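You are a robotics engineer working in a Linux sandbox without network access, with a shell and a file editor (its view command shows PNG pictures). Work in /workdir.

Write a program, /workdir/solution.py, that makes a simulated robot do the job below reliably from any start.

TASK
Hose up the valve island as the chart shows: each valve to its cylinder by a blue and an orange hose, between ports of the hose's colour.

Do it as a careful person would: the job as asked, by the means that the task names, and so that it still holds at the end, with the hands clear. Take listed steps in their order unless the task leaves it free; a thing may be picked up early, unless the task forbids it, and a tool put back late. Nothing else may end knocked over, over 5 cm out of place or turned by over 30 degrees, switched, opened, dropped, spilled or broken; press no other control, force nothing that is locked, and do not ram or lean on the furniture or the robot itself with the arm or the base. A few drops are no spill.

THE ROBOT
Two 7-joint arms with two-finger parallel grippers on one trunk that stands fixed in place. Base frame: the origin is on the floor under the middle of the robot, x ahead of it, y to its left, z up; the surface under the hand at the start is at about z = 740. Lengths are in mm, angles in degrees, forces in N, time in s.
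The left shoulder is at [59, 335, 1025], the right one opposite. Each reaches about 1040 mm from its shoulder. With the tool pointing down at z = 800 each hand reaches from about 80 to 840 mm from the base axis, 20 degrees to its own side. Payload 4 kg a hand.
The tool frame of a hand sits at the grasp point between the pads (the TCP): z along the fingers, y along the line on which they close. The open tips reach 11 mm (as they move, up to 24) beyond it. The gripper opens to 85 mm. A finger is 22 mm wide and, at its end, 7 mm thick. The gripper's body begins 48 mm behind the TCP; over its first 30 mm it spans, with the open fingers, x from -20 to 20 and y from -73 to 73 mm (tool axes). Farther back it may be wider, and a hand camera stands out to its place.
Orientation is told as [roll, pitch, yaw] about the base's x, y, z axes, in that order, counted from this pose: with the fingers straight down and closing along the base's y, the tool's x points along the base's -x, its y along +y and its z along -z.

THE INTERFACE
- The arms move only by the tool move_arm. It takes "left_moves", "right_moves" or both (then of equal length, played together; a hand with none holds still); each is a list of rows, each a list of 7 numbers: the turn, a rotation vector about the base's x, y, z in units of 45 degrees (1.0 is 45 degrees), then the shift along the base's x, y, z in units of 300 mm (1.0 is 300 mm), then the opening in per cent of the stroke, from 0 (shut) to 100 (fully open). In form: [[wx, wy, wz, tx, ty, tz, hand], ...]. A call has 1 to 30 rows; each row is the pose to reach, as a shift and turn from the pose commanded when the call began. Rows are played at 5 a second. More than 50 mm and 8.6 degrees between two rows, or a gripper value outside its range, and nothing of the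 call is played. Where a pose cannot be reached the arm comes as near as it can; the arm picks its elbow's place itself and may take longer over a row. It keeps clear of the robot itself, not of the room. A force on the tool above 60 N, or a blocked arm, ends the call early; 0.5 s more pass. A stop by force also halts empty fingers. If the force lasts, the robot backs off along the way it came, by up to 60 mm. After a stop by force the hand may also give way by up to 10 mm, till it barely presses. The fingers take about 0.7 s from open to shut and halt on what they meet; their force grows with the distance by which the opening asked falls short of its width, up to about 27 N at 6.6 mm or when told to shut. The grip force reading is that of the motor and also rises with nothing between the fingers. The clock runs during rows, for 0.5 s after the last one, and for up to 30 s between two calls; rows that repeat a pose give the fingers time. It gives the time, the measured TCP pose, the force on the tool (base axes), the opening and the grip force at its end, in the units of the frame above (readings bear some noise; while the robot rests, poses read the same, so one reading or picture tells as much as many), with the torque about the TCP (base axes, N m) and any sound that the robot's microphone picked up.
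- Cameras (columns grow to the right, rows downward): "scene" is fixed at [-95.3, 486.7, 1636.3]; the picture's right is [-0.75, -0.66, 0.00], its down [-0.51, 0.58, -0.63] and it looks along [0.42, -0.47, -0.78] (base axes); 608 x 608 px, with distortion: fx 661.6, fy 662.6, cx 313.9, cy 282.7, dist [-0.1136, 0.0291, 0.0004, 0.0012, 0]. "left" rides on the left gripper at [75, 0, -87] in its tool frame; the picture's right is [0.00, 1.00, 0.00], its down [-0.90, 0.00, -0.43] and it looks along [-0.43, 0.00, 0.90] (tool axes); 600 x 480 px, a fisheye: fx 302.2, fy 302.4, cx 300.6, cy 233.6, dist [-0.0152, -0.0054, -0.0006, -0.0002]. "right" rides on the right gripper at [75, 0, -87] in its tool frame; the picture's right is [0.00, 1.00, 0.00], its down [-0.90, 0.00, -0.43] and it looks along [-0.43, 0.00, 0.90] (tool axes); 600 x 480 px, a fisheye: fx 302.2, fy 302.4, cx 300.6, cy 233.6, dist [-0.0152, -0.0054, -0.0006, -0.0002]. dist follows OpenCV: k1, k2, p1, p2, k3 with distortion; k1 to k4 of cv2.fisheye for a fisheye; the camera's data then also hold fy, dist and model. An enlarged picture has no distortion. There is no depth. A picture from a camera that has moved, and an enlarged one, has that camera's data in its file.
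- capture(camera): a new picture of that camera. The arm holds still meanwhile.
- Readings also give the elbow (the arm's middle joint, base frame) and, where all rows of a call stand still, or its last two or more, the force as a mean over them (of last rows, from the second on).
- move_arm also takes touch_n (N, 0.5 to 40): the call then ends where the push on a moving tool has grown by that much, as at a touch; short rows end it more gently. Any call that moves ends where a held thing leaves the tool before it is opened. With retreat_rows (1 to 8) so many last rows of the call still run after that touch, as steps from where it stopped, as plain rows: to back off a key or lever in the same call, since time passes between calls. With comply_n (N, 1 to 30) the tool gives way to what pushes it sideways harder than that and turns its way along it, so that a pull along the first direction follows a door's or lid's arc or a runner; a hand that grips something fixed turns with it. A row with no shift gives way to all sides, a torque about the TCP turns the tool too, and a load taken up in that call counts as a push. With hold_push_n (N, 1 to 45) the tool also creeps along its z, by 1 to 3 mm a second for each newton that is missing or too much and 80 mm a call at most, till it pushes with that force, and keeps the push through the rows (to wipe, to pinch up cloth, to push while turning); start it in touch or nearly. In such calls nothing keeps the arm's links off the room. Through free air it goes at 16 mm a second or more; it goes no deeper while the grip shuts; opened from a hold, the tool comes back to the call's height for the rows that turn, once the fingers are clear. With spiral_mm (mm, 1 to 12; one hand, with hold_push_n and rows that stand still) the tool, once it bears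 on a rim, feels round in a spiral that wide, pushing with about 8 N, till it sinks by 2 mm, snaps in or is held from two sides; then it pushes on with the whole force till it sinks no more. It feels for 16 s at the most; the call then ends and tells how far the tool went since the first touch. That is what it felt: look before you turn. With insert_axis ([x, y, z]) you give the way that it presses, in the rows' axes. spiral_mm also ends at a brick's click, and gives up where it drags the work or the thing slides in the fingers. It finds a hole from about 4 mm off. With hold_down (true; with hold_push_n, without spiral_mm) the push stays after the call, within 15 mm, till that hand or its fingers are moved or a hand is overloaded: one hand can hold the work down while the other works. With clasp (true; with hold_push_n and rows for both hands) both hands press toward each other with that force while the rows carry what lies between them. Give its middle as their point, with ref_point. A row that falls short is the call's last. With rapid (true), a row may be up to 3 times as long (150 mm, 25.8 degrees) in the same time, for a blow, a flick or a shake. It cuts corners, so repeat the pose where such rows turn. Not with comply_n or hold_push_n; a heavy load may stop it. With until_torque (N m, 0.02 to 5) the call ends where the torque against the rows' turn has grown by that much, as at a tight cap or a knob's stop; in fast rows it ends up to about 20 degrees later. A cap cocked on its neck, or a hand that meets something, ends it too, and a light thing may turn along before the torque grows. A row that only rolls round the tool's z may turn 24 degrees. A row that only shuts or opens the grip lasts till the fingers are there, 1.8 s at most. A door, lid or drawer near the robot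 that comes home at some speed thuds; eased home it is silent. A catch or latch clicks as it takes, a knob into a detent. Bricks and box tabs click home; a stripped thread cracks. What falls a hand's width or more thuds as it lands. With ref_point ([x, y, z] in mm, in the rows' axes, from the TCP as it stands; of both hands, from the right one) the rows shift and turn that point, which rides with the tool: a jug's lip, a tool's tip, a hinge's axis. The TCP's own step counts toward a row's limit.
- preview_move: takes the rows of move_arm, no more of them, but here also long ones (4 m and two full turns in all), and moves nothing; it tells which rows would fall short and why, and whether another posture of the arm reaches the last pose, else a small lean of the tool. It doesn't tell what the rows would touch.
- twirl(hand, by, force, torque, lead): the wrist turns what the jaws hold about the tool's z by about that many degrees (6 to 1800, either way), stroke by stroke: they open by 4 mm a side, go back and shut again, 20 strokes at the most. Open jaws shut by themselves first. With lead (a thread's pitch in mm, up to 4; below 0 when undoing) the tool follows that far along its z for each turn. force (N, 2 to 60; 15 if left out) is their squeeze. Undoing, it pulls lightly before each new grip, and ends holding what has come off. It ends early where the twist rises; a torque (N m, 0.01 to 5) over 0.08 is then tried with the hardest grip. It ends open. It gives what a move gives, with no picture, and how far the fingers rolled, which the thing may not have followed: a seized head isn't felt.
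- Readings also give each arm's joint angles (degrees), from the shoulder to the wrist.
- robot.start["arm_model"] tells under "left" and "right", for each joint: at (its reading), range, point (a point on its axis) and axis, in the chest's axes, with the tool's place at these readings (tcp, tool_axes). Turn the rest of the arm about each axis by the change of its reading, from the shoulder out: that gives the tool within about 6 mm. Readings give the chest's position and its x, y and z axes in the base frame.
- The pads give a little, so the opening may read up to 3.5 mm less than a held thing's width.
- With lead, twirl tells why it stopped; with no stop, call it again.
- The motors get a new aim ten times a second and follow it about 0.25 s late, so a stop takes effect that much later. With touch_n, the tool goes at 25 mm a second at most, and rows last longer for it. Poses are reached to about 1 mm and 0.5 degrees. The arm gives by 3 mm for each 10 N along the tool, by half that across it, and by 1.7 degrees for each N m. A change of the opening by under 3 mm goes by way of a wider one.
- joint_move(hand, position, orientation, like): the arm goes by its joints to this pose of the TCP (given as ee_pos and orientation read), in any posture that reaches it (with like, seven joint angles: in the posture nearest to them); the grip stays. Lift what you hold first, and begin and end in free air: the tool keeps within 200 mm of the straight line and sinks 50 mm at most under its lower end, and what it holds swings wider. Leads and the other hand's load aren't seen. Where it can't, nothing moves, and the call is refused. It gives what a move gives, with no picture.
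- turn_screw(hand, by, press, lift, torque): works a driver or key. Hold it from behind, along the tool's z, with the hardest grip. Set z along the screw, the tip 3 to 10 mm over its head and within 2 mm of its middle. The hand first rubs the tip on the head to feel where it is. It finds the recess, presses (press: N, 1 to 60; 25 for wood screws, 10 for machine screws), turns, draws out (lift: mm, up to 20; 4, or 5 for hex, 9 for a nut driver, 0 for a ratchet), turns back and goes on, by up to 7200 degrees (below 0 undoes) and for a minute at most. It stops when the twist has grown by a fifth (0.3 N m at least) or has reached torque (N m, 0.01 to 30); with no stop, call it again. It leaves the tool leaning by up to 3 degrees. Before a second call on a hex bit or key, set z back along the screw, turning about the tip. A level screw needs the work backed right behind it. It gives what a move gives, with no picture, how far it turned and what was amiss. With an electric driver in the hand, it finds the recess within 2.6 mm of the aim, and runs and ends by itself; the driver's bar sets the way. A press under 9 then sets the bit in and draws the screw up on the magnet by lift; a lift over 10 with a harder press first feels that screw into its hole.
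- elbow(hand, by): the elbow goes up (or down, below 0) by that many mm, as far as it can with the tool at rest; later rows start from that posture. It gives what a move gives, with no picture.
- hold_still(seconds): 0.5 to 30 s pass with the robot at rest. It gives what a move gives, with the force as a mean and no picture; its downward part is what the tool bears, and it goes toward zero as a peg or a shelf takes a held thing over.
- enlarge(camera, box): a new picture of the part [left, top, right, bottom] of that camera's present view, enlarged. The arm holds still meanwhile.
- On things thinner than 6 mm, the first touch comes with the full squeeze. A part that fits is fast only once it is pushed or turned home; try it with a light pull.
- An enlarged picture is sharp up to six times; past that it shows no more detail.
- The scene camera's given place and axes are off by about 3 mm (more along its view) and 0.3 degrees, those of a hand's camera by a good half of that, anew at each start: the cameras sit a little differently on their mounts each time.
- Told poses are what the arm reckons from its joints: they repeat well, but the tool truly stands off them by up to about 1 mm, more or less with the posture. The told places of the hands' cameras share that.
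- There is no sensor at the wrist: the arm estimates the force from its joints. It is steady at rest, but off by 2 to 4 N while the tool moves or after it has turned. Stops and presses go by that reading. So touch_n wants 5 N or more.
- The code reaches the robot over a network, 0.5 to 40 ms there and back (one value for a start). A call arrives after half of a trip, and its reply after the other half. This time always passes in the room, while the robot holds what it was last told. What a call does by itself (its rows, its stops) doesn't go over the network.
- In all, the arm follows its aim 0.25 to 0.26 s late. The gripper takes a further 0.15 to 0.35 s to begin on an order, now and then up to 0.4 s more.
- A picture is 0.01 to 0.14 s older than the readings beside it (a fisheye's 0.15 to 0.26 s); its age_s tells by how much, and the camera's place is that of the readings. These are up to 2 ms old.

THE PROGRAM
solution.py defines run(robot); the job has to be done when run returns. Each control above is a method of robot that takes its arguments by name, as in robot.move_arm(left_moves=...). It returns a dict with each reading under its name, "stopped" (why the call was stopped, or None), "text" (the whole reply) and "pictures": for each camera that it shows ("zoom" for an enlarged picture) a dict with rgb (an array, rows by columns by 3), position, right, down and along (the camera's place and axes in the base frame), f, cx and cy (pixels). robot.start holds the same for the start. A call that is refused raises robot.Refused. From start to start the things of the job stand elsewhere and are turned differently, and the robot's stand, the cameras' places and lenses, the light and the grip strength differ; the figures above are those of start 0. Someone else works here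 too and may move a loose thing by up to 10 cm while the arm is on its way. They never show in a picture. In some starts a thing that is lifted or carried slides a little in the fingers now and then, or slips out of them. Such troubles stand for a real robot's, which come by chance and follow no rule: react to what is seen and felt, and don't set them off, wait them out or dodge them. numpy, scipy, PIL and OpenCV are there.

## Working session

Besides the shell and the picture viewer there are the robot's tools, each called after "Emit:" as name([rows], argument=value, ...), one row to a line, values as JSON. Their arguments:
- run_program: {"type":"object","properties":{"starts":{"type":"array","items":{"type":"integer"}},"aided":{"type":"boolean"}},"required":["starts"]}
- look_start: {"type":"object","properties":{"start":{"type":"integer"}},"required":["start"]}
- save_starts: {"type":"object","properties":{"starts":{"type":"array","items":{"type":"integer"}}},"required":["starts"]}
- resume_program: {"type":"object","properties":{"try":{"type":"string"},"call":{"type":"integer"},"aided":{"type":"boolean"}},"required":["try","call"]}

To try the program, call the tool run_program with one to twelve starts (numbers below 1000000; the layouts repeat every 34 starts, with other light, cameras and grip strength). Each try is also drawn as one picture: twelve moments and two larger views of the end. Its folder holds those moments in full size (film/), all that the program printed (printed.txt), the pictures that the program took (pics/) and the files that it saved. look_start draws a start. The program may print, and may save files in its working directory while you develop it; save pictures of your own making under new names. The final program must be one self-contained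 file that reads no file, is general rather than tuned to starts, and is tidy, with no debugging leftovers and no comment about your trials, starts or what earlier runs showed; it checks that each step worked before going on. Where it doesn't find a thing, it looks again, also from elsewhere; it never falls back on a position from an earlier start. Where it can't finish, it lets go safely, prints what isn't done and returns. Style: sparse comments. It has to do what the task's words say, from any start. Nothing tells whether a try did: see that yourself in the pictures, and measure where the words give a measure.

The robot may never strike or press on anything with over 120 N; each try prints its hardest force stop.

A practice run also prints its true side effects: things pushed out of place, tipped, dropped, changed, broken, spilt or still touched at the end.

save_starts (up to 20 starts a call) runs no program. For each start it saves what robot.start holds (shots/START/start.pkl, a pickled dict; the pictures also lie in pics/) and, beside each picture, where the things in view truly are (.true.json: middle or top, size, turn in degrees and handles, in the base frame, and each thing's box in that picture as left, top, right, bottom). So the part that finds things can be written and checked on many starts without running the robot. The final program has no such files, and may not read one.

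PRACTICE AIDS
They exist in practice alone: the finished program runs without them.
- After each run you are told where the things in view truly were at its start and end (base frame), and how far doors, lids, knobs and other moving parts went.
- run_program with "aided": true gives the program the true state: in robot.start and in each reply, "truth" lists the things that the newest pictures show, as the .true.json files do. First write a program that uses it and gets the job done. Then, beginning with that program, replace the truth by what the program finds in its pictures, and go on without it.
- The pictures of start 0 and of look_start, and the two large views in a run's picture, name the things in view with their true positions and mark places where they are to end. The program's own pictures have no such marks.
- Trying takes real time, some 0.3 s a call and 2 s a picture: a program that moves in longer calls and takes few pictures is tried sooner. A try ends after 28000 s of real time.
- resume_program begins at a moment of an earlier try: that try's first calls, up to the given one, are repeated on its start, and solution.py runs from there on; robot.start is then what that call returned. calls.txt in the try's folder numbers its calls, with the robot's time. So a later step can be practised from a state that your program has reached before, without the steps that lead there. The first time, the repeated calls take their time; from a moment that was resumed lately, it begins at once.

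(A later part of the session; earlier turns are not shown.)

```bash
cd /workdir; cat src/e_plugs.py src/f_chart.py src/g_hold.py
```

```text
class Plug:
    """A plug by the middle of its body and its axis, which points to the tip."""

    def __init__(self, colour, centre, axis, resting=True, outlines=(), misfit=0.0):
        self.colour, self.centre, self.axis = colour, centre, axis
        self.resting, self.outlines, self.misfit = resting, list(outlines), misfit

    @property
    def tail(self):
        return self.centre - (BODY / 2 + COLLAR) * self.axis


def disc(radius):
    n = int(radius)
    return (np.hypot(*np.mgrid[-n:n + 1, -n:n + 1]) <= radius).astype(np.uint8)


def direction(azimuth, elevation):
    return heading(azimuth) * np.cos(np.radians(elevation)) + UP * np.sin(np.radians(elevation))


def body_corners(x, across=CORNERS):
    """The corners of a plug's body, from its middle, azimuth, elevation and roll; the rear ones come first."""
    axis, side = direction(x[3], x[4]), heading(x[3] + 90)
    angles = np.radians(np.arange(30, 360, 60) + x[5])[:, None]
    spokes = np.cos(angles) * side + np.sin(angles) * direction(x[3], x[4] + 90)
    return np.vstack([x[:3] + end * (BODY / 2 - BEVEL + cut) * axis + (across / 2 - 1.15 * cut) * spokes
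                      for end in (-1, 1) for cut in (0.0, BEVEL)])


def held_marks(x):
    """The body's corners, its width being x[6], and then the ends of the collar's two edges as seen from the back."""
    axes = np.array([direction(x[3], x[4]), heading(x[3] + 90), direction(x[3], x[4] + 90)])
    base, end = -BODY / 2, -BODY / 2 - COLLAR
    marks = np.array([(base, 1.5, 4.0), (base, -1.5, 4.0), (end, -1.2, 2.0), (end, 1.2, 2.0)])
    return np.vstack([body_corners(x, x[6]), x[:3] + marks @ axes])


class Outline:
    """The body of a plug near centre as one view shows it, in mm across the line of sight."""

    WAYS = np.array([heading(a)[:2] for a in range(0, 360, 15)])
    SIZE, HALF = 0.25, 112

    def __init__(self, view, colour, centre):
        self.view, self.colour, self.centre = view, colour, centre
        self.sight, self.range = unit(centre - view.origin), norm(centre - view.origin)
        right = unit(np.cross(view.axes[1], self.sight))
        self.plane = np.array([right, np.cross(self.sight, right)])
        self.blur = np.clip(self.range / 330, 0.45, 1.4)
        steps = np.arange(-self.HALF, self.HALF + 1) * self.SIZE
        points = centre + np.stack(np.meshgrid(steps, steps), -1) @ self.plane
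        other = "blue" if colour == "orange" else "orange"
        mask, across = ((view.sample(view.tint(c), points) > 0.5).astype(np.uint8) for c in (colour, other))
        across = cv2.dilate(across, disc(1.2 / self.SIZE))
        mask |= cv2.morphologyEx(mask, cv2.MORPH_CLOSE, disc(4.5 / self.SIZE)) & across
        core = cv2.morphologyEx(mask, cv2.MORPH_OPEN, disc(4.5 / self.SIZE))
        labels = cv2.connectedComponents(core)[1]
        near = labels[self.HALF - 24:self.HALF + 25, self.HALF - 24:self.HALF + 25]
        self.found = bool(near.any() and view.shows(centre, 15))
        if self.found:
            body = (labels == np.bincount(near[near > 0]).argmax()).astype(np.uint8)
            body = cv2.dilate(body, disc(1.3 / self.SIZE)) & mask
            spots = (np.argwhere(body)[:, ::-1] - self.HALF) * self.SIZE
            self.extent = (spots @ self.WAYS.T).max(0) + 0.3
            self.middle = centre + spots.mean(0) @ self.plane
            self.full = max(np.median(view.sample(view.chroma(colour), points[body > 0][::7])), 0.1)

    def project(self, corners):
        rays = corners - self.view.origin
        return (rays * (self.range / (rays @ self.sight))[:, None]) @ self.plane.T

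    def rough_error(self, corners):
        return (self.project(corners) @ self.WAYS.T).max(0) - self.extent

    def edges(self, corners, reach):
        """Looks across the model's outline for the body's edge; gives the samples' errors as a function."""
        spots = self.project(corners)
        hull = cv2.convexHull(spots[:24].astype(np.float32), returnPoints=False).ravel()
        sides = list(zip(hull, np.roll(hull, -1)))
        if len(spots) > 24:
            sides = [side for side in sides if max(side) >= 12] + 3 * [(25, 24), (27, 26)]
        mixes, normals, pick = [], [], np.eye(len(spots))
        for i, j in sides:
            n = int(norm(spots[j] - spots[i]) / (0.9 * self.blur))
            mixes += [pick[i] + (pick[j] - pick[i]) * k / n for k in range(1, n)]
            normals += [unit(spots[j] - spots[i])[::-1] * [1, -1]] * (n - 1)
        mixes, normals = np.array(mixes), np.array(normals)
        offsets = np.arange(-reach - 1.2 * self.blur, reach + 1.2 * self.blur, self.blur / 6)
        at = self.centre + ((mixes @ spots)[:, None] + normals[:, None] * offsets[:, None]) @ self.plane
        fall = -np.gradient(self.view.sample(self.view.chroma(self.colour), at), axis=1) / self.full
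        liking = (np.abs(offsets) <= reach) * (1 - 0.3 * np.abs(offsets) / reach)
        peak = offsets[(ndimage.gaussian_filter1d(fall, 1.5) * liking).argmax(1)]
        fall = np.maximum(fall, 0) ** 2 * (np.abs(offsets - peak[:, None]) < self.blur)
        edge = ((mixes @ spots) * normals).sum(1) + fall @ offsets / (fall.sum(1) + 1e-9)
        trust = np.clip(np.sqrt(fall).sum(1) / 0.35 - 0.4, 0, 1)
        return lambda moved: ((mixes @ self.project(moved)) * normals).sum(1) - edge, trust


def refine(outlines, shape, x):
    """Fits the numbers x, from which shape makes a body's corners, to the edges; also gives the share of edge missed."""
    x, blur = np.append(x, 0.0), np.mean([o.blur for o in outlines])
    # The last number lets two views disagree across the plane of their lines of sight.
    slack = np.array([[0.5], [-0.5]]) * unit(np.cross(outlines[0].sight, outlines[-1].sight))
    for reach in (3.0, 3.0, 2.0, 1.5 * blur, blur, blur, blur):
        functions, trust = zip(*(o.edges(shape(x[:-1]) + x[-1] * s, reach) for o, s in zip(outlines, slack)))
        errors = [np.concatenate([f(shape(y[:-1]) + y[-1] * s) for f, s in zip(functions, slack)])
                  for y in x + 0.01 * np.eye(len(x) + 1, len(x), -1)]
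        slope = (np.array(errors[1:]) - errors[0]).T / 0.01
        weight = np.concatenate(trust) / (1 + (errors[0] / (0.25 * reach)) ** 2) ** 2
        x -= np.linalg.solve(slope.T @ (slope * weight[:, None]) + 0.002 * np.eye(len(x)), slope.T @ (weight * errors[0]))
    return x[:-1], 1 - np.mean(np.concatenate(trust) / (1 + (errors[0] / (0.5 * blur)) ** 2))


def fit_plug(colour, outlines, centre, table):
    """The plug that has these outlines; one that nearly rests on the table is taken to do so."""
    tries = [np.array([*centre, a, e, 0.0]) for e in (0, 15, 35, 55, 75) for a in range(0, 360, 15 + e // 3)]
    tries.sort(key=lambda x: sum(np.abs(o.rough_error(body_corners(x))).sum() for o in outlines))
    lying = next(x for x in tries if x[4] == 0)
    fits = [refine(outlines, body_corners, x) for x in [lying] + [x for x in tries if x[4]][:2]]
    x, misfit = min(fits, key=lambda fit: fit[1] + abs(fit[0][4]) / 500)
    resting = x[2] - table - FLATS / 2 < 4 + 2 * outlines[0].blur and abs(x[4]) < 22
    dbg_raw = x
    if resting:
        tilt = x[4] * (abs(x[4]) > 7 * max(outlines[0].blur / 0.7, 1))
        z = table + FLATS / 2 + 0.1 * abs(tilt)
        y = refine(outlines, lambda y: body_corners(np.array([*y[:2], z, y[2], tilt, 0])), x[[0, 1, 3]])[0]
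        x = np.array([*y[:2], z, y[2], tilt])
    plug = Plug(colour, x[:3], direction(x[3], x[4]), resting, outlines, misfit)
    plug.dbg_raw = dbg_raw
    plug.axis = plug.axis * tip_side(plug)
    return plug


def tip_side(plug):
    """1 if the plug's axis points to its steel stem, -1 if to its hose."""
    if abs(plug.axis[2]) > 0.8:
        return -np.sign(plug.axis[2])
    along = BODY / 2 + np.linspace(COLLAR + 1.0, STEM - 1.0, 6)
    ends = plug.centre + np.array([1, -1])[:, None, None] * along[:, None] * plug.axis
    front, back = np.mean([o.view.sample(o.view.tint(plug.colour), ends).mean(1) for o in plug.outlines], 0)
    return 1 if back > front else -1


def blob_rays(view, colour, grid, z):
    """Lines of sight to coloured patches that are thicker than a hose."""
    mask = (view.sample(view.tint(colour), grid.points(z)) > 0.5).astype(np.uint8)
    depth = cv2.GaussianBlur(cv2.distanceTransform(mask, cv2.DIST_L2, 5), (0, 0), 1.5) * grid.size
    outlines = [Outline(view, colour, grid.point(*at, z)) for at in peaks(depth, 4.3, int(20 / grid.size))]
    middles = []
    for outline in outlines:
        if outline.found and all(norm(outline.middle - m) > 7 for m in middles):
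            middles.append(outline.middle)
    return [unit(m - view.origin) for m in middles]


def find_plugs(views, grid, table):
    """The plugs that two views show, in whatever pose."""
    plugs = []
    for colour in ("blue", "orange"):
        rays = [blob_rays(view, colour, grid, table + FLATS / 2) for view in views]
        matches = []
        for (i, a), (j, b) in itertools.product(*map(enumerate, rays)):
            s, t = np.linalg.lstsq(np.column_stack([a, -b]), views[1].origin - views[0].origin, rcond=None)[0]
            p, q = views[0].origin + s * a, views[1].origin + t * b
            if norm(p - q) < 5 and -8 < p[2] - table < 190:
                matches.append((abs(p[2] - table - FLATS / 2), i, j, (p + q) / 2))
        used = set()
        for _, i, j, centre in sorted(matches, key=lambda m: m[0]):
            if (0, i) in used or (1, j) in used:
                continue
            outlines = [Outline(view, colour, centre) for view in views]
            if all(o.found for o in outlines):
                plug = fit_plug(colour, outlines, centre, table)
                if plug.misfit < 0.6:
                    plugs.append(plug)
                    used |= {(0, i), (1, j)}
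    return plugs


def shared_tint(views, colour, points):
    """The tint at these points in the views that show them, the weakest counting most; -1 if none does."""
    tints = np.array([np.where(v.shows(points), v.sample(v.tint(colour), points), np.nan) for v in views])
    seen = np.isfinite(tints)
    tints = np.minimum(np.where(seen, tints, 0) / 0.65, 1)
    mean = tints.sum(0) / np.maximum(seen.sum(0), 1)
    return np.where(seen.any(0), 0.5 * mean + 0.5 * np.where(seen, tints, 1).min(0), -1.0)


def trace_hose(views, plug, table):
    """Follows a plug's hose through space; gives its points and their tints."""
    step, width = 5.0, 300
    bends = np.array([[0.0, 0.0]] + [r * heading(a + 100 * r)[:2] for r in (0.06, 0.17) for a in range(0, 360, 45)])
    at = plug.tail + np.array(list(itertools.product((-1.0, 0.0, 1.0), (-1.0, 0.0, 1.0), (-2.0, 0.0, 2.0))))
    way, cost, history = np.tile(-plug.axis, (len(at), 1)), np.zeros(len(at)), []
    for _ in range(int(HOSE / step)):
        side = unit(np.cross(way, UP + [0.01, 0.0, 0.0]))
        ways = unit(way[:, None] + bends @ np.stack([side, np.cross(side, way)], 1))
        places = at[:, None] + step * ways
        tint = shared_tint(views, plug.colour, places)
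        costs = cost[:, None] + np.where(tint < 0, 0.45, 1 - tint) + 8 * (bends ** 2).sum(1)
        costs += np.maximum(table + 1 - places[..., 2], 0) / 5 + (places[..., 2] - table) / 3000
        order = np.argsort(costs.ravel())[:8 * width]
        cells = np.round(np.hstack([places.reshape(-1, 3)[order] / [2, 2, 4], ways.reshape(-1, 3)[order] / 0.15]))
        keep = order[np.sort(np.unique(cells @ np.pi ** np.arange(0, 12, 2), return_index=True)[1])[:width]]
        at, way, cost = places.reshape(-1, 3)[keep], ways.reshape(-1, 3)[keep], costs.ravel()[keep]
        history.append((at, keep // len(bends), tint.ravel()[keep]))
    line, tints, i = [], [], 0
    for at, parents, tint in history[::-1]:
        line.insert(0, at[i])
        tints.insert(0, tint[i])
        i = parents[i]
    return np.array(line), np.array(tints)


def without(points, plug, hose=None):
    """Those of the points that lie off the plug and, if it is given, off its hose and that hose's other plug."""
    off, axis = level(points - plug.centre), unit(level(plug.axis))
    keep = (np.abs(off @ axis) > BODY / 2 + 3) | (np.abs(off @ np.cross(UP, axis)) > CORNERS / 2 + 2)
    if hose is not None and len(points):
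        keep &= cKDTree(hose[:, :2]).query(points[:, :2])[0] > 5
        keep &= norm(level(points - far_end(hose))) > 22
    return points[keep]


def far_end(hose):
    return hose[-1] + (COLLAR + BODY / 2) * unit(hose[-1] - hose[-4])


class Sight:
    """What pairs of views show: the loose plugs, and the hoses on the table as a cloud of points."""

    def __init__(self, bench):
        self.bench, self.views, self.plugs, self.clutter = bench, [], [], np.zeros((0, 3))

    def add(self, views, spot, radius, heights=(2.5,)):
        bench = self.bench
        self.views += views
        grid = Grid(spot, bench.ahead, (-radius, radius), (-radius, radius), 1.0)
        ports = bench.pairs.reshape(-1, 3)
        for plug in find_plugs(views, grid, bench.table):
            off = plug.centre - ports
            in_port = (norm(off[:, :2]) < 12) & (off[:, 2] < 8 + 20 * (abs(plug.axis[2]) > 0.7))
            twin = next((p for p in self.plugs if norm(p.centre - plug.centre) < 11), None)
            plug.range = norm(level(plug.centre - spot))
            if not in_port.any() and (twin is None or plug.range < twin.range):
                self.plugs = [p for p in self.plugs if p is not twin] + [plug]

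        def in_view(points):
            return views[0].shows(points) & views[1].shows(points) & (np.abs((points - spot) @ bench.axes[:2].T) < radius).all(-1)

        clouds = []
        for points in (grid.points(bench.table + height) for height in heights):
            tint = np.maximum(shared_tint(views, "blue", points), shared_tint(views, "orange", points))
            clouds.append(points[in_view(points) & (tint > 0.8)])
        self.clutter = np.vstack([self.clutter] + clouds)
        bench.clutter = np.vstack([bench.clutter[~in_view(bench.clutter)], clouds[0]])
        return self

    def obstacles(self, plug):
        """Balls (x, y, z, radius) for all but this plug."""
        points = without(self.clutter, plug)
        balls = [[*(p.centre + t * p.axis), r] for p in self.plugs if norm(p.centre - plug.centre) > 11
                 for t, r in ((-16, 4), (-6, 8), (6, 8), (16, 3.5), (22, 3.5))]
        return np.vstack([np.column_stack([points, np.ones(len(points))]), np.reshape(balls, (-1, 4))])


def read_chart(job):
    b = job.bench
    c = b.cylinders
    return list(zip(b.valves, (c[1], c[2], c[0])))


class Hold:
    """How the fingers hold a plug: its middle, its axis and its back, in the tool frame."""

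    def __init__(self, centre, axis, back):
        self.centre, self.axis, self.back = (np.array(v, float) for v in (centre, axis, back))
        self.axes = np.array([self.axis, np.cross(self.back, self.axis), self.back])

    def pose(self, centre, axis, back=UP):
        back = unit(back - (back @ axis) * axis)
        r = np.column_stack([axis, np.cross(back, axis), back]) @ self.axes
        return centre - r @ self.centre, r

    def path(self, legs):
        return [self.pose(*at) for leg in legs for at in leg]

    def insertion(self, port, back):
        """The poses before the port, high and low over it, in it and out of the plug's way."""
        seat = port + BODY / 2 * UP
        return [self.pose(seat + d, -UP, back) for d in
                ((STEM + 18) * UP + 65 * back, (STEM + 14) * UP, (STEM + 3) * UP, 0 * UP, 42 * back + 20 * UP)]


# Slanted fingers leave the plug's tip and hose free; upright ones only serve to move a plug on the table.
SLANTED = Hold([-2.7, 0, 23.7], unit([1, 0, 1]), unit([1, 0, -1]))
UPRIGHT = [Hold([0, 0, 18], [sign, 0, 0], [0, 0, -1]) for sign in (1, -1)]
LEANS = (-50, -25, 0, 25, 50)


def raised(pose, height):
    return pose[0] + height * UP, pose[1]


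def finger_room(pose, obstacles, opening):
    """The least gap between the obstacles and the fingers as they come down and shut."""
    near = obstacles[norm(obstacles[:, :3] - pose[0]) < 90]
    if not len(near):
        return 20.0
    p = (near[:, :3] - pose[0]) @ pose[1]
    p[:, 1] = np.abs(p[:, 1])
    tip = finger_reach(CORNERS)
    low = np.array([[-11, CORNERS / 2 + 0.5, tip - 22], [-11, CORNERS / 2 + 0.5, -40]])
    high = np.array([[11, opening / 2 + 7, tip], [11, opening / 2 + 14, tip - 22]])
    return min((box_distance(p, low, high) - near[:, 3]).min(), 20.0)


def place_cost(bench, places, clutter):
    """How poor these places are for a plug that is to be picked up there."""
    cost = (np.maximum(np.abs(bench.local(places)[:, 0] + 178) - 30, 0) / 15) ** 2
    if len(clutter):
        cost += np.maximum(55 - cKDTree(clutter[:, :2]).query(places[:, :2])[0], 0) / 6
    return cost


def best_apart(costs, places, count, apart):
    chosen = []
    for i in np.argsort(costs):
        if len(chosen) < count and all(norm(places[i] - places[j]) > apart for j in chosen):
            chosen.append(i)
    return chosen


def hoist(bench, plug, tail):
    """Legs of (middle, axis) for a plug to peel its hose off the table, till the other end hangs free."""
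    ahead, left, _ = bench.local(tail + 60 * unit(plug.centre - tail))
    top, start = bench.world(np.clip(ahead, -200, -130), left, 0), level(plug.centre)
    axis = unit(level(plug.axis) + 1e-3 * bench.left)
    path = [(start + t * (top - start) + (bench.table + h * HANGING) * UP, axis)
            for t, h in ((0.16, 0.47), (0.52, 0.76), (1, 0.87), (1, 1))]
    return [path[:-1], path[-1:]]


def lay_down(bench, start, rest, inward):
    """Ways, turning either way round, for a plug to lower its hanging hose so that the other end comes to lie at rest."""
    over, touching, *laying = [(rest + s * inward + (bench.table + h) * UP, inward)
                               for s, h in ((20, HANGING), (25, 328), (100, 305), (170, 280))]
    swing = wrap(bearing(inward) - bearing(start[1]))
    swings = [swing] + [swing - 360 * np.sign(swing)] * int(abs(swing) > 125)
    return [[[((start[0] + over[0]) / 2, turn(UP, a / 2) @ start[1]), over], [touching], laying] for a in swings]


def stand_up(bench, start, port, back):
    """The (middle, axis, back) of a plug as it turns upright on its way to the front of a port."""
    first, last = (Hold(np.zeros(3), *axes).axes.T for axes in ((start[1], unit(UP - start[1][2] * start[1])), (-UP, back)))
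    half = Rotation.from_rotvec(between(first, last) / 2, degrees=True).as_matrix() @ first
    end = level(port) + 85 * back + (bench.table + 150) * UP
    return [((start[0] + end) / 2, half[:, 0], half[:, 2]), (end, -UP, back)]
```

```bash
cd /workdir; cat src/h_job.py src/z_rec.py
```

```text
class Task(SimpleNamespace):
    """One way to take a plug somewhere: cost, hand, posture, hold, plug, and where to."""


def cheapest(tasks):
    return min(filter(None, tasks), key=lambda task: task.cost, default=None)


class Job:
    def __init__(self, robot):
        self.rig = Rig(robot)
        self.plan = Planner(self.rig)
        self.bench, self.known_landings = None, {}

    def use(self, hand):
        if not self.plan.park(HANDS[hand == "left"]):
            raise GiveUp("the idle arm cannot be taken out of the way")

    def set_up(self):
        rig, plan = self.rig, self.plan
        views = [View(rig.robot.start["pictures"][h]) for h in HANDS]
        pairs = find_port_pairs(views, TABLE + BLOCK_HEIGHT)
        plan.choose_parking()
        for spot, hand in itertools.product(((600, -130), (500, 0), (650, -280)), HANDS[::-1]):
            if len(pairs) == 6:
                break
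            self.use(hand)
            target = np.array([*spot, TABLE])
            if plan.view_from(hand, [target + [-150 - 50 * k, 0, 480] for k in range(3)], target):
                views.append(rig.look(hand))
                pairs = max(find_port_pairs(views[-1:], TABLE + BLOCK_HEIGHT),
                            find_port_pairs(views, TABLE + BLOCK_HEIGHT), key=lambda p: len(p) == 6)
        if len(pairs) != 6:
            raise GiveUp("the ports were not found")
        bench = plan.bench = Bench(pairs)
        middle, views = bench.local(pairs[:, 0])[:, 1].mean(), []
        for hand in HANDS[::-1]:
            self.use(hand)
            s = SIDE[hand]
            for aim, (ahead, left, z), yaw in ((90, (-30, 100, 230), 180), (60, (-110, 140, 200), 90),
                                               (0, (-60, 150, 210), 240), (40, (-130, 20, 210), 30)):
                eyes = [bench.world(ahead - 40 * k, middle + (left + 50 * k) * s, bench.top + z + 15 * k) for k in range(4)]
                if plan.view_from(hand, eyes, bench.world(20, middle + aim * s, bench.top), yaw * s + np.array([0, 30, -30])):
                    views.append((hand, rig.look(hand)))
        pairs, rig.fix, counts = calibrate(views, pairs)
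        self.bench = plan.bench = Bench(pairs)
        dbg("bench", self.bench.origin, self.bench.table, counts)

    def look_at(self, sight, spot, radius=195.0):
        """Adds two views of the spot to the sight."""
        bench, spot = self.bench, level(spot) + self.bench.table * UP
        busy = [h for h in HANDS if not self.plan.is_parked(h) and spot[1] * SIDE[h] > -150]
        near = "left" if spot[1] > 0 else "right"
        for hand in dict.fromkeys(busy + [near, HANDS[near == "left"]]):
            self.use(hand)
            views = []
            for shift in (-60, 60):
                eye = spot + shift * bench.ahead + 400 * UP
                eye[0] = np.clip(eye[0], 330 + shift, bench.origin[0] + shift - 20)
                toward = unit(np.array([330, 250 * SIDE[hand], eye[2]]) - eye)
                if self.plan.view_from(hand, [eye + 60 * k * toward for k in range(4)], spot):
                    views.append(self.rig.look(hand, spot, radius))
            if len(views) == 2:
                return sight.add(views, spot, radius - 5)
        return sight

    def best(self, tasks):
        """The best of the tasks, which take one plug by one hold and lift it alike, with its arm; or None."""
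        first, found = tasks[0], []
        hold = first.hold
        beginning = [raised(hold.pose(first.plug.centre, first.axis), h) for h in (200, 90, 0, 35)] + hold.path(first.lift)
        endings = [hold.path(t.way) + (hold.insertion(self.bench.port(t.port), t.back) if t.port
                                       else [raised(hold.path(t.way)[-1], 160)]) for t in tasks]
        for hand in HANDS:
            choice = self.plan.choose(hand, 26.0, beginning, endings, [t.cost for t in tasks])
            if choice:
                cost = choice[0] + 0.5 * self.plan.is_parked(hand)
                found.append(Task(**{**vars(tasks[choice[1]]), "cost": cost, "hand": hand, "posture": choice[2]}))
        return cheapest(found)

    def plan_first(self, plug, tail, goals):
        """The best way to lift a loose hose and to put this plug into a port; goals are (cost, port, resting place)."""
        bench, tasks = self.bench, []
        lift = hoist(bench, plug, tail)
        for (cost, port, rest), lean in itertools.product(goals, LEANS):
            back, inward = turn(UP, lean) @ -bench.ahead, unit(level(bench.port(port) - rest))
            twist = wrap(bearing(back) - bearing(inward))
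            for way in lay_down(bench, lift[-1][-1], rest, inward):
                way = way + [stand_up(bench, way[-1][-1], bench.port(port), back)]
                tasks.append(Task(cost=cost + (twist / 100) ** 2 + (lean / 60) ** 2, hold=SLANTED, plug=plug, axis=plug.axis,
                                  lift=lift, way=way, port=port, back=back, rest=rest))
        return self.best(tasks)

    def plan_second(self, plug, anchor, port):
        """The best way to put the free plug of the hose that sits at the anchor into the port."""
        bench, tasks = self.bench, []
        inward = level(anchor - plug.centre)
        lift = level(plug.centre) + unit(inward) * max(norm(inward) - 260, 0) + (bench.table + 110) * UP, plug.axis
        for lean in LEANS:
            back = turn(UP, lean) @ -bench.ahead
            twist = wrap(bearing(back) - bearing(plug.axis))
            tasks.append(Task(cost=(twist / 70) ** 2 + (lean / 60) ** 2, hold=SLANTED, plug=plug, axis=plug.axis, lift=[[lift]],
                              way=[stand_up(bench, lift, bench.port(port), back)], port=port, back=back))
        return self.best(tasks)

    def landings(self, first, second):
        """Places for the free plug of a hose that sits in the first port, and the costs of taking it on to the second."""
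        bench, anchor = self.bench, self.bench.port(first)
        if (first, second) not in self.known_landings:
            ways = np.array([turn(UP, a) @ -bench.ahead for a in range(-66, 67, 6)])
            places, costs = level(anchor) + TETHER * ways, np.full(len(ways), 15.0)
            for i in np.flatnonzero(place_cost(bench, places, []) < 20):
                plug = Plug(first[1], places[i] + (bench.table + FLATS / 2) * UP, ways[i])
                task = self.plan_second(plug, anchor, second)
                costs[i] = min(task.cost if task else np.inf, 15.0)
            detour = np.degrees(np.arccos(ways @ unit(bench.port(second) - anchor)))
            self.known_landings[first, second] = places, ndimage.gaussian_filter1d(costs, 0.8) + (detour / 90) ** 2
            dbg("  landings", first, costs)
        return self.known_landings[first, second]

    def plan_shift(self, plug, pivot, places, costs):
        """The best way to lay the plug down at one of the places, with its hose toward the pivot."""
        bench, here = self.bench, level(plug.centre)
        costs = costs + norm(places - here) / 150 + 5 * (norm(places - here) < 30)
        axis, height = unit(level(plug.axis) + 1e-3 * bench.left), max(bench.table + 85, plug.centre[2] + 45)
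        ways = []
        for i in best_apart(costs, places, 5, 35):
            middle, end = (here + places[i]) / 2, unit(level(places[i] - pivot))
            middle += min(-130 - bench.local(middle)[0], 0) * bench.ahead
            ways.append((costs[i], places[i], [[(middle + height * UP, unit(axis + end)), (places[i] + (bench.table + 85) * UP, end)],
                                               [(places[i] + (bench.table + FLATS / 2 + 0.5) * UP, end)]]))
        return cheapest(self.best([Task(cost=cost, hold=hold, plug=plug, axis=axis, lift=[[(here + height * UP, axis)]], way=way,
                                        port=None, rest=rest) for cost, rest, way in ways]) for hold in UPRIGHT)

    def look_closely(self, task):
        """From over the plug, two views across it; gives the sight and the plug as it lies now."""
        rig, plug, views, slanted = self.rig, task.plug, [], task.hold is SLANTED
        p, r = raised(task.hold.pose(plug.centre, task.axis), 90 if slanted else 130)
        for shift in (-28, 28):
            if rig.move(task.hand, [(p + shift * r[:, 1], r)]):
                return None, None
            views.append(rig.look(task.hand, plug.centre, 65))
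        sight = Sight(self.bench).add(views, plug.centre, 62, (2.5, 14.0) if slanted else (2.5,))
        same = [q for q in sight.plugs if q.colour == plug.colour and norm(q.centre - plug.centre) < 15]
        return sight, next((q for q in same if not slanted or q.axis @ plug.axis > 0.9), None)

    def grasp(self, task):
        """Shuts the fingers on the task's plug and lifts it; gives the pose in which it was taken, or None."""
        rig, hand, hold, slanted = self.rig, task.hand, task.hold, task.hold is SLANTED
        self.use(hand)
        rig.opening[hand] = 85.0
        if not self.plan.go(hand, raised(hold.pose(task.plug.centre, task.axis), 200), task.posture):
            return dbg("cannot go")
        sight, plug = self.look_closely(task)
        if plug is None:
            return dbg("not there")
        pose, obstacles = hold.pose(plug.centre, plug.axis if slanted else task.axis), sight.obstacles(plug)
        ways = list(itertools.product((0.0,) if slanted else (0.0, 4.0), (32.0, 27.0, 22.0)))
        rooms = [finger_room(raised(pose, up), obstacles, opening) for up, opening in ways]
        dbg("close", plug.resting, plug.dbg_raw[2:], plug.centre - task.plug.centre, np.array(rooms))
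        if slanted and max(rooms) < -0.5:
            return dbg("no room")
        up, rig.opening[hand] = ways[int(np.argmax(np.minimum(rooms, 0.4)))]
        stop = rig.move(hand, [raised(pose, 16)]) or rig.move(hand, [raised(pose, up)], step=4, touch_n=8)
        taken = rig.pose(hand)
        if stop:
            dbg("descent", stop, taken[0] - pose[0])
        if taken[0][2] - pose[0][2] < (3 if slanted else 6):
            rig.grip(hand, 0.0)
            if 12.5 < rig.width(hand) < (17.0 if slanted else 23.0) and rig.move(hand, [raised(taken, 30)], step=15) is None:
                return taken
        dbg("bad grip", rig.width(hand))
        self.let_go(hand, taken)
        return None

    def holds(self, hand):
        return self.rig.opening[hand] == 0 and self.rig.width(hand) > 9

    def let_go(self, hand, pose):
        """Lowers what the hand holds to the pose, opens and rises."""
        rig = self.rig
        if self.holds(hand):
            rig.move(hand, [raised(pose, 1)], step=10, touch_n=8)
        rig.grip(hand, 27.0)
        if rig.pose(hand)[0][2] < self.bench.top:
            rig.move(hand, [raised(rig.pose(hand), 60)])
        self.withdraw(hand)

    def withdraw(self, hand):
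        """Takes the open hand up and toward the robot, away from the hoses."""
        rig, bench = self.rig, self.bench
        p, r = rig.pose(hand)
        upright = Rotation.align_vectors([-UP], [r[:, 2]])[0].as_matrix() @ r
        ahead, left, _ = bench.local(p)
        ways = [[(bench.world(min(ahead, v), left - r[:, 2] @ bench.left * 40, p[2] + 50), r),
                 (bench.world(min(ahead, v), left, max(bench.table + 260, p[2])), turned)]
                for v in (-90, -60, -30, 100) for turned in (upright, r)]
        costs, _ = self.plan.direct(hand, ways)
        stop = rig.move(hand, ways[int(np.argmin(costs + 0.3 * np.arange(len(ways))))])
        if stop or not np.isfinite(costs.min()):
            dbg("withdraw", stop, costs)

    def carry(self, hand, legs, passed):
        """Takes the held plug along the legs and notes the poses passed; tells whether it got to the end."""
        for leg in legs:
            stop = self.rig.glide(hand, leg)
            if stop or not self.holds(hand):
                dbg("CARRY STOP", stop, self.rig.width(hand), self.bench.local(self.rig.pose(hand)[0]))
                return False
            passed += leg
        return True

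    def put_back(self, hand, passed):
        """Takes the plug back along the poses passed, to where it was picked up."""
        if self.holds(hand):
            self.rig.move(hand, passed[:0:-1], step=25, swing=6)
        self.let_go(hand, passed[0])

    def shift(self, task):
        """Lays the task's plug down at its new place."""
        dbg("SHIFT", task.hand, self.bench.local(task.plug.centre), self.bench.local(task.rest), task.cost)
        taken = self.grasp(task)
        if taken is None:
            return
        *legs, (down,) = [task.hold.path([leg]) for leg in task.lift + task.way]
        passed = [taken, raised(taken, 30)]
        if self.carry(task.hand, legs + [[raised(down, 15)]], passed):
            self.let_go(task.hand, down)
        else:
            self.put_back(task.hand, passed)

    def in_hand(self, hand, colour):
        """The hold as the hand's camera shows it, or None if the plug is gone or sits badly; and that view."""
        p, r = self.rig.pose(hand)
        centre, axes = p + r @ SLANTED.centre, SLANTED.axes @ r.T
        view = self.rig.look(hand, centre + 12 * axes[0], 42)
        outline = Outline(view, colour, centre)
        if not outline.found or not self.holds(hand):
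            return dbg("in hand: nothing"), view
        x = [*(axes @ (outline.middle - centre)), 0, 0, 0, CORNERS]
        free, misfit = refine([outline], lambda x: centre + held_marks(x) @ axes, x)
        x, rigid = refine([outline], lambda x: centre + held_marks(np.insert(x, 4, 0)) @ axes, np.delete(free, 4))
        dbg("in hand", x, rigid, "free", free[[0, 2, 4]], misfit, self.rig.width(hand))
        if min(misfit, rigid) > 0.4 or x[5] > 16.8:
            return dbg("BAD HOLD"), view
        return Hold(SLANTED.centre + x[:3] @ SLANTED.axes, SLANTED.axis, SLANTED.back), view

    def press(self, hand, seated, spiral):
        """Presses the plug into the port under it; tells whether it latched."""
        rig = self.rig
        rows = rig.rows(hand, [rig.pose(hand)] * 5)
        reply = rig.call("move_arm", **{hand + "_moves": rows}, hold_push_n=20, spiral_mm=spiral, insert_axis=[0, 0, -1])
        home, push = rig.pose(hand), rig.now[hand + "_wrist_force"][2]
        dbg("pressed", home[0] - seated[0], "snap" in reply["text"], rig.width(hand), str(reply["stopped"])[-100:-50], push)
        if "snap" not in reply["text"] and home[0][2] - seated[0][2] > 1.5:
            return False
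        for _ in range(5):
            rig.move(hand, [raised(rig.pose(hand), 2.0)])
            rise, pull = rig.pose(hand)[0][2] - home[0][2], -rig.now[hand + "_wrist_force"][2]
            if pull > 8 or rise > 3:
                break
        dbg("pull", rise, pull)
        return pull > 8 and rise < 3

    def seat(self, task):
        """From over the task's port, puts the held plug in and lets go of it; tells whether it latched."""
        rig, hand = self.rig, task.hand
        for spiral in (5, 8, 8):
            hold, view = self.in_hand(hand, task.plug.colour)
            if hold is None:
                return False
            port, side = self.bench.port(task.port), np.cross(UP, task.back)
            ring = ring_middle(view, task.plug.colour, port)
            dbg("ring", None if ring is None else np.array([(ring - port) @ task.back, (ring - port) @ side]))
            if ring is not None:
                port = port + np.clip((ring - port) @ side, -3, 3) * side
            _, high, low, seated, away = hold.insertion(port, task.back)
            if rig.move(hand, [high, low], step=8) is None and self.press(hand, seated, spiral):
                self.bench.filled.add(task.port)
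                rig.move(hand, [raised(rig.pose(hand), -2)])
                rig.grip(hand, 27.0)
                rig.move(hand, [away], step=15)
                self.withdraw(hand)
                return True
            rig.move(hand, [raised(rig.pose(hand), high[0][2] - rig.pose(hand)[0][2])], step=8)
        return False

    def plug_in(self, task):
        """Does the task; tells whether the plug then sits in its port."""
        hand, taken = task.hand, self.grasp(task)
        if taken is None:
            return False
        passed, hold = [taken, raised(taken, 30)], self.in_hand(hand, task.plug.colour)[0]
        if hold:
            front, high = hold.insertion(self.bench.port(task.port), task.back)[:2]
            legs = [hold.path([leg]) for leg in task.lift + task.way] + [[front, high]]
            if self.carry(hand, legs, passed) and self.seat(task):
                observe(self, "done")
                return True
        self.put_back(hand, passed)
        observe(self, "failed")
        return False

    def survey(self, colour, count):
        """Looks over the table until it has seen so many loose plugs of the colour."""
        sight, side = Sight(self.bench), 1 if colour == "blue" else -1
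        spots = [(-115, 430), (-115, 145), (-115, -145), (-115, -430), (130, 400), (130, 0), (130, -400)]
        for k, (ahead, left) in enumerate(spots):
            self.look_at(sight, self.bench.world(ahead, left * side - 40, 0))
            if sum(p.colour == colour for p in sight.plugs) >= count and k >= (1 if self.bench.filled else 3):
                break
        return sight

    def first_end(self, ports, count):
        """Puts one plug of a loose hose into one of the two ports; gives the task that did."""
        bench, colour, failed = self.bench, ports[0][1], []
        for _ in range(8):
            sight, options = self.survey(colour, count), []
            for plug in (p for p in sight.plugs if p.colour == colour):
                hose, goals = trace_hose(sight.views, plug, bench.table)[0], []
                room = finger_room(SLANTED.pose(plug.centre, plug.axis), sight.obstacles(plug), 24)
                cost = max(4 - room, 0) * 2 + 12 * sum(norm(plug.centre - p) < 15 for p in failed) + 8 * (not plug.resting)
                for first, second in (ports, ports[::-1]):
                    places, costs = self.landings(first, second)
                    costs = costs + place_cost(bench, places, without(bench.clutter, plug, hose))
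                    goals += [(cost + costs[i], first, places[i]) for i in best_apart(costs, places, 2, 60)]
                options.append((min(goal[0] for goal in goals), plug, hose, goals))
            task = None
            for least, plug, hose, goals in sorted(options, key=lambda option: option[0]):
                if task is None or task.cost > least + 3:
                    new = self.plan_first(plug, far_end(hose), goals)
                    dbg("  cand", bench.local(plug.centre), least, new and new.cost)
                    task = cheapest([task, new])
            if not options:
                raise GiveUp(f"no loose {colour} hose was found")
            if task and task.cost < 40:
                dbg("LEAD", task.hand, task.port, bench.local(task.plug.centre), "rest", bench.local(task.rest), "back", bearing(task.back), task.cost)
                if self.plug_in(task):
                    bench.clutter = without(bench.clutter, task.plug, next(o[2] for o in options if o[1] is task.plug))
                    return task
            else:
                places = np.array([bench.world(v, u, 0) for v in (-150, -180, -210) for u in range(-480, 481, 30)])
                task = cheapest(self.plan_shift(plug, hose[len(hose) // 2], places,
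                                                place_cost(bench, places, without(bench.clutter, plug, hose)))
                                for _, plug, hose, _ in options)
                if task is None:
                    raise GiveUp(f"no loose {colour} hose lies within reach")
                self.shift(task)
            failed.append(task.plug.centre)
        raise GiveUp(f"no {colour} plug could be put in")

    def find_free_end(self, anchor, colour, expected):
        """The loose plug whose hose leads to the anchor, and that hose."""
        bench, sight = self.bench, Sight(self.bench)
        top = anchor + (BODY + COLLAR) * UP
        around = [anchor + v * bench.ahead + u * bench.left for v in (-170, 70) for u in (-140, 140)]
        for spot in [expected + 0.3 * (anchor - expected)] + sorted(around, key=lambda p: norm(p - expected)):
            self.look_at(sight, spot)
            found = []
            for plug in sight.plugs:
                if plug.colour == colour and norm(plug.tail - top) < HOSE:
                    hose, tint = trace_hose(sight.views, plug, bench.table)
                    found.append((norm(hose[-12:] - top).min(), plug, hose))
                    dbg("  cand", bench.local(plug.centre), plug.axis, plug.resting, norm(level(plug.centre - top)), found[-1][0], tint.mean(), hose[:, 2].max(),
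                        "off", norm(level(plug.centre - expected)))
            miss, plug, hose = min(found, key=lambda f: f[0], default=(np.inf, None, None))
            if miss < 90:
                return plug, hose
        raise GiveUp(f"the free end of a {colour} hose was not found")

    def second_end(self, first, port, expected):
        """Puts the free plug of the hose that sits in the first port into the other one."""
        bench, anchor, failed = self.bench, self.bench.port(first), []
        for _ in range(8):
            plug, hose = self.find_free_end(anchor, port[1], expected)
            bench.clutter = without(bench.clutter, plug, hose)
            failures = sum(norm(plug.centre - p) < 15 for p in failed)
            task = failures % 2 == 0 and self.plan_second(plug, anchor, port)
            if task and task.cost < 20:
                dbg("TRAIL", task.hand, task.port, "back", bearing(task.back), task.cost)
                expected = plug.centre
                if self.plug_in(task):
                    return
            else:
                places, costs = self.landings(first, port)
                task = self.plan_shift(plug, anchor, places, costs + place_cost(bench, places, bench.clutter))
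                if task is None:
                    raise GiveUp(f"a loose {port[1]} plug lies out of reach")
                self.shift(task)
                expected = task.rest
            failed.append(plug.centre)
        raise GiveUp(f"a loose {port[1]} plug could not be put in")

    def work(self):
        self.set_up()
        chart = read_chart(self)
        links = sorted(chart, key=lambda link: (link[0] != self.bench.valves[1], -abs(link[0] - link[1])))
        for colour in ("blue", "orange"):
            for k, link in enumerate(links):
                task = self.first_end([(index, colour) for index in link], 2 * (len(links) - k))
                port = sum(link) - task.port[0], colour
                self.second_end(task.port, port, task.rest)
                self.bench.add_arch(task.port, port)
        dbg("ALL DONE")


def run(robot):
    job = Job(robot)
    try:
        job.work()
    except GiveUp as reason:
        print("Not done:", reason)
    for hand in HANDS:
        job.plan.park(hand)

import json as _js
class _Rec:
    def __init__(s, robot):
        s._r = robot; s.Refused = robot.Refused; s.start = robot.start; s.log = [("start", {}, s._pack(robot.start))]; s.t = 0
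    def _pack(s, d):
        d = dict(d)
        d['pictures'] = {c: {k: v for k, v in p.items() if k != 'rgb'} for c, p in d.get('pictures', {}).items()}
        if 'time_s' in d: d['text'] = '\n'.join(l for l in d['text'].split('\n') if not l.startswith(('left_', 'right_', 'chest', 'time_s')))
        return d
    def __getattr__(s, name):
        def f(**kw):
            try: r = getattr(s._r, name)(**kw)
            except s.Refused as e:
                s.log.append((name, kw, str(e))); dbg('   REFUSED', name, str(e)[:200]); raise
            s.log.append((name, {k: (len(v) if k.endswith('moves') else v) for k, v in kw.items()}, s._pack(r))); s.t = r.get('time_s', s.t); _state[0] = len(s.log) - 1; _state[1] = s.t
            return r
        return f
_state = [0, 0]
def dbg(*a):
    np.set_printoptions(precision=1, suppress=True, linewidth=220)
    print('[%d %.0fs]' % tuple(_state), *[round(float(x), 2) if isinstance(x, (float, np.floating)) else x for x in a], file=open('dbg.txt', 'a'))
_run = run
def run(robot):
    r = _Rec(robot)
    try: _run(r)
    finally:
        if not hasattr(type(robot), 'replay'): _js.dump(r.log, open('log.json', 'w'), default=lambda o: o.tolist())

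def observe(job, tag):
    job.rig.robot.enlarge(camera="scene", box=[100, 100, 500, 500]); dbg("   obs", tag)
```

```bash
cd /workdir; cat t11.py lg.py pics.py tw.py t18.py t20.py t21.py dev.py; nproc; free -g; df -h . | tail -1; ls runs
```

```text
from dev import *; import time
exec(code()); np.set_printoptions(precision=2,suppress=True,linewidth=200)
def calib(run):
    f=f'tmp/cal_{run}.pkl'
    L=loadlog(run)
    if not os.path.exists(f):
        V=logviews(L,View); cal=[(h,v) for i,h,v in V if v.fisheye][:8]
        pairs=find_port_pairs([View(L[0][2]['pictures'][h]) for h in HANDS],788)
        pickle.dump(calibrate(cal,pairs)[:2],open(f,'wb'))
    P,fix=pickle.load(open(f,'rb'))
    return L,Bench(P),{i:v for i,h,v in logviews(L,View,fix)}
if __name__=='__main__':
  L,b,V=calib('008_start12')
  c=np.array([378,-45.2,747.])
  for CORNERS in (15.4,16.2):
    O=[Outline(V[i],'blue',c) for i in (30,32)]
    for roll in (0,30): print(CORNERS,roll,refine(O,[*c,-89,0,roll]))
    for o in O: print('  single',refine([o],[*c,-89,0,30]))
  ims=[]
  for i in (37,40):
    v=V[i]; p,r=v.tool; H=Hold(); cen=p+r@H.centre; ax=r@H.axis; bk=r@H.back
    print('cam in hold frame',(v.origin-cen)@ax,(v.origin-cen)@bk,(v.origin-cen)@r[:,1])
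    s,y=np.meshgrid(np.arange(32,-28,-.07),np.arange(-14,14,.07),indexing='ij')
    im=np.ascontiguousarray(v.sample(v.rgb,cen+s[...,None]*ax+y[...,None]*r[:,1]-3*bk)[...,::-1])
    for k in range(-25,31,5): cv2.putText(im,str(k),(0,int((32-k)/.07)),0,.5,(0,255,255)); cv2.line(im,(0,int((32-k)/.07)),(60,int((32-k)/.07)),(0,255,255))
    ims.append(im)
  for i in (30,32):
    v=V[i]; ax=heading(-89)
    im=np.ascontiguousarray(v.sample(v.rgb,c+s[...,None]*ax+y[...,None]*np.cross(ax,UP))[...,::-1])
    for k in range(-25,31,5): cv2.putText(im,str(k),(0,int((32-k)/.07)),0,.5,(0,255,255)); cv2.line(im,(0,int((32-k)/.07)),(60,int((32-k)/.07)),(0,255,255))
    ims.append(im)
  from mont import mont; mont(ims,4,'tmp/a.png',1)
import sys
from dev import *
L=loadlog(sys.argv[1],False); a,b=int(sys.argv[2]),int(sys.argv[3])
for i,(n,kw,r) in list(enumerate(L))[a:b+1]:
    if isinstance(r,str): print(i,n,kw,r); continue
    h='left' if ('left_moves' in kw or kw.get('hand')=='left' or kw.get('camera')=='left') else 'right'
    if n in('capture','enlarge'): print(i,n,kw,os.path.basename(list(r['pictures'].values())[0]['file'])); continue
    kw={k:v for k,v in kw.items() if k not in('position','orientation','like')}
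    print(i,n,kw,r.get('time_s'),r[h+'_ee_pos'],r[h+'_orientation'],'F',r[h+'_wrist_force'],'w',r[h+'_width'],r[h+'_joint angles'] if len(sys.argv)>4 else '',repr(r['text'][:400]))
import sys
from dev import *
from mont import mont
fs=[];lab=[];C={}
for a in sys.argv[4:]:
    s,i=a.split(':'); i=int(i); run=sys.argv[1]+'_start'+s
    if run not in C: C[run]=loadlog(run,False)
    L=C[run]
    while L[i][0] not in('capture','enlarge'): i-=1
    fs.append(list(L[i][2]['pictures'].values())[0]['file']); lab.append(f"{s}:{i} {L[i][1]['camera']}")
mont(fs,int(sys.argv[2]),'tmp/a.png',float(sys.argv[3]),lab)
import re,sys,numpy as np,glob,os
U={0:185,1:38,2:0,3:-38,4:-140,5:-235}
for d in sorted(glob.glob(f'runs/{sys.argv[1]}_start*')):
    f=d+'/dbg.txt' if os.path.exists(d+'/dbg.txt') else d+'/printed.txt'
    lead=trail=None; cands=[]; last=None
    for l in open(f):
        m=re.search(r'LEAD (\w+) \((\d), .(\w+).\).*rest \[(.*?)\] back (\S+)',l)
        if m: lead=m; last='L'; shifts=0
        m=re.search(r'cand \[(.*?)\] \[(.*?)\] \w+ \S+ (\S+)',l)
        if m: cands.append((float(m[3]),np.array(m[1].split(),float),np.array(m[2].split(),float)))
        if 'SHIFT' in l: cands=[]; shifts=locals().get('shifts',0)+1
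        m=re.search(r'TRAIL (\w+) \((\d), .(\w+).\) back (\S+)',l)
        if m: trail=m; c=min(cands,key=lambda c:c[0]); cands=[]; last='T'
        if 'obs done' in l and last=='T':
            A,B=int(lead[2]),int(trail[2]); s=np.sign(U[B]-U[A]); v0=40*(lead[3]=='blue')
            a=np.degrees(np.arctan2(s*(c[1][1]-U[A]),v0-c[1][0])); ax=np.degrees(np.arctan2(s*c[2][1],-c[2][0]))
            bk=np.radians(float(trail[4])); lam=np.degrees(np.arctan2(s*np.sin(bk),-np.cos(bk)))
            rest=np.array(lead[4].split(),float); inw=np.degrees(np.arctan2(U[A]-rest[1],v0-rest[0])); th=(float(lead[5])-inw+180)%360-180
            a0=-s*inw; tot=s*th+180-2*90+(90-a0)*2+a0-lam
            print('theta %5.0f a0 %4.0f total %5.0f |'%(s*th,a0,tot),d[-2:],lead[3][0],A,B,lead[1][0],trail[1][0],'a %4.0f axis %4.0f lean %4.0f twist %4.0f shifts %d'%(a,ax,lam,2*(90-a)-(lam-ax),shifts),l.split()[0])
from t11 import *
import sys,time
L,b0,V=calib('013_start12')
class R: start=L[0][2]; Refused=Exception
for p in R.start['pictures'].values():
    for k in('position','right','down','along'): p[k]=np.array(p[k])
job=Job(R); job.plan.choose_parking()
def place(x,y):
    job.bench=job.plan.bench=Bench(b0.pairs-b0.origin+[x,y,0]); return job.bench
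if __name__=='__main__':
  for x,y in eval(sys.argv[1]):
    b=place(x,y)
    for col in ('blue',):
      for A,B in ((2,5),(5,2),(3,0),(0,3)):
        out=[]
        for a in (-55,-40,-20,0,20,40,55):
            ax=turn(UP,a)@-b.ahead; pl=Plug(col,level(b.port((A,col)))+265*ax+747*UP,ax)
            t=job.plan_second(pl,b.port((A,col)),(B,col))
            out.append('%3d:%s'%(a,'  --  ' if t is None else '%s%5.1f'%(t.hand[0],t.cost)))
        print(x,y,col,A,B,' '.join(out),flush=True)
# offline planning on a recorded survey
from t11 import *
import sys,time
run=sys.argv[1]; L,b,V=calib(run)
class R: start=L[0][2]; Refused=Exception
for p in R.start['pictures'].values():
    for k in('position','right','down','along'): p[k]=np.array(p[k])
job=Job(R); job.bench=job.plan.bench=b; job.plan.choose_parking(); print(job.plan.parked)
ids=[i for i in V if i>18][:4]
S=Sight(b); S.add([V[ids[0]],V[ids[1]]],b.world(-115,380,740),190); S.add([V[ids[2]],V[ids[3]]],b.world(-115,90,740),190)
job.survey=lambda c,n:S
job.plug_in=lambda t:True
for col in ('blue',):
  for link in ((2,5),(3,0),(1,4)):
    t=time.time(); job.first_end([(i,col) for i in link],6); print(time.time()-t)
for link in ((2,5),(3,0),(1,4)):
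    P=[(i,'orange') for i in link]; job.landings(*P); job.landings(*P[::-1])
from t11 import *
import sys,time
U=np.array([185,38,0,-38,-140,-235])
for s in sys.argv[2:]:
    L=loadlog(sys.argv[1]+'_start'+s); V=logviews(L,View)
    n=[i for i,(a,b,c) in enumerate(L) if a=='enlarge'][0]
    cal=[(h,v) for i,h,v in V if v.fisheye and i<n][-8:]
    pairs=max((find_port_pairs([v for h,v in cal[:k]],788.3) for k in (1,2,4)),key=lambda p:len(p)==6)
    out=[]
    for jit in ([0,0,0],[1.5,-1,0]):
        t=time.time(); import t11; t11.dbg=lambda *a: out.append(np.r_[a[1],a[2]])
        P,fix,c=calibrate(cal,pairs+jit)
        o=np.round((P[2,0,:2]-[20,0])/50)*50+[20,0]
        T=np.array([[[o[0]+40*k,o[1]+u,788.3] for k in (0,1)] for u in U]); E=(P-T).mean(1)
        print(s,'ex',E[[0,2,5],0],'ey',E[[0,2,5],1],'ez %.2f'%E[0,2],'res',out[-1],'%.1fs'%(time.time()-t))
    pickle.dump((P,fix),open(f'tmp/cal_{sys.argv[1]}_start{s}.pkl','wb'))
import numpy as np, cv2, json, glob, os, pickle
def load(path):
    path=path.replace('.png','')
    d=json.load(open(path+'.json'))
    for k in ('position','right','down','along'): d[k]=np.array(d[k],float)
    d['rgb']=cv2.imread(path+'.png')[:,:,::-1].copy()
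    return d
def save(path,rgb): cv2.imwrite(path,rgb[:,:,::-1] if rgb.ndim==3 else rgb)
def loadlog(run,pics=True):
    d=sorted(glob.glob(f'runs/{run}'))[0]
    L=json.load(open(d+'/log.json'))
    files=sorted((f for f in glob.glob(d+'/pics/*.png') if not os.path.basename(f).startswith('000')),key=lambda f:int(os.path.basename(f).split('_')[0]))
    k=0
    for i,(n,kw,r) in enumerate(L):
        if isinstance(r,dict):
            for c,p in r['pictures'].items():
                if i==0: f=d+f'/pics/000_{c}.png'
                else: f=files[k]; k+=1
                assert f.endswith(c+'.png'),(f,c)
                p['file']=f
                if pics: p['rgb']=cv2.imread(f)[:,:,::-1].copy()
    return L
SRC=['a_base','b_kin','c_ports','d_plan','e_plugs','f_chart','g_hold','h_job']
def code(): return ''.join(open(f'src/{n}.py').read() for n in SRC if os.path.exists(f'src/{n}.py'))
def dbg(*a): print(*a)
def logviews(L,View,fix=None):
    from scipy.spatial.transform import Rotation
    now=dict(L[0][2]); out=[]
    for i,(n,kw,r) in enumerate(L):
        if i==0 or not isinstance(r,dict): continue
        now.update(r)
        if n in('capture','enlarge') and kw['camera']!='scene':
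            h=kw['camera']; tool=(np.array(now[h+'_ee_pos']),Rotation.from_euler('xyz',now[h+'_orientation'],degrees=True).as_matrix()@np.diag([-1,1,-1.]))
            S=L[0][2]; p0=np.array(S[h+'_ee_pos']); r0=Rotation.from_euler('xyz',S[h+'_orientation'],degrees=True).as_matrix()@np.diag([-1,1,-1.]); f=S['pictures'][h]
            pic=dict(list(r['pictures'].values())[0]); pic.update({k:tool[1]@r0.T@f[k] for k in('right','down','along')}); pic['position']=tool[0]+tool[1]@r0.T@(f['position']-p0)
            out.append((i,h,View(pic,tool,fix and fix[h])))
    return out
2
               total        used        free      shared  buff/cache   available
Mem:               3           0           2           0           0           3
Swap:              0           0           0
/dev/vda        252G  2.6G   79G   4% /
003_start0
004_start0
005_start22
005_start26
005_start32
006_start26
006_start32
007_start11
007_start12
007_start20
008_start12
009_start12
010_start12
011_start0
011_start12
012_start0
012_start12
013_start0
013_start12
014_start34
014_start35
014_start36
014_start37
014_start38
014_start39
014_start40
014_start41
014_start42
014_start43
014_start44
014_start45
```

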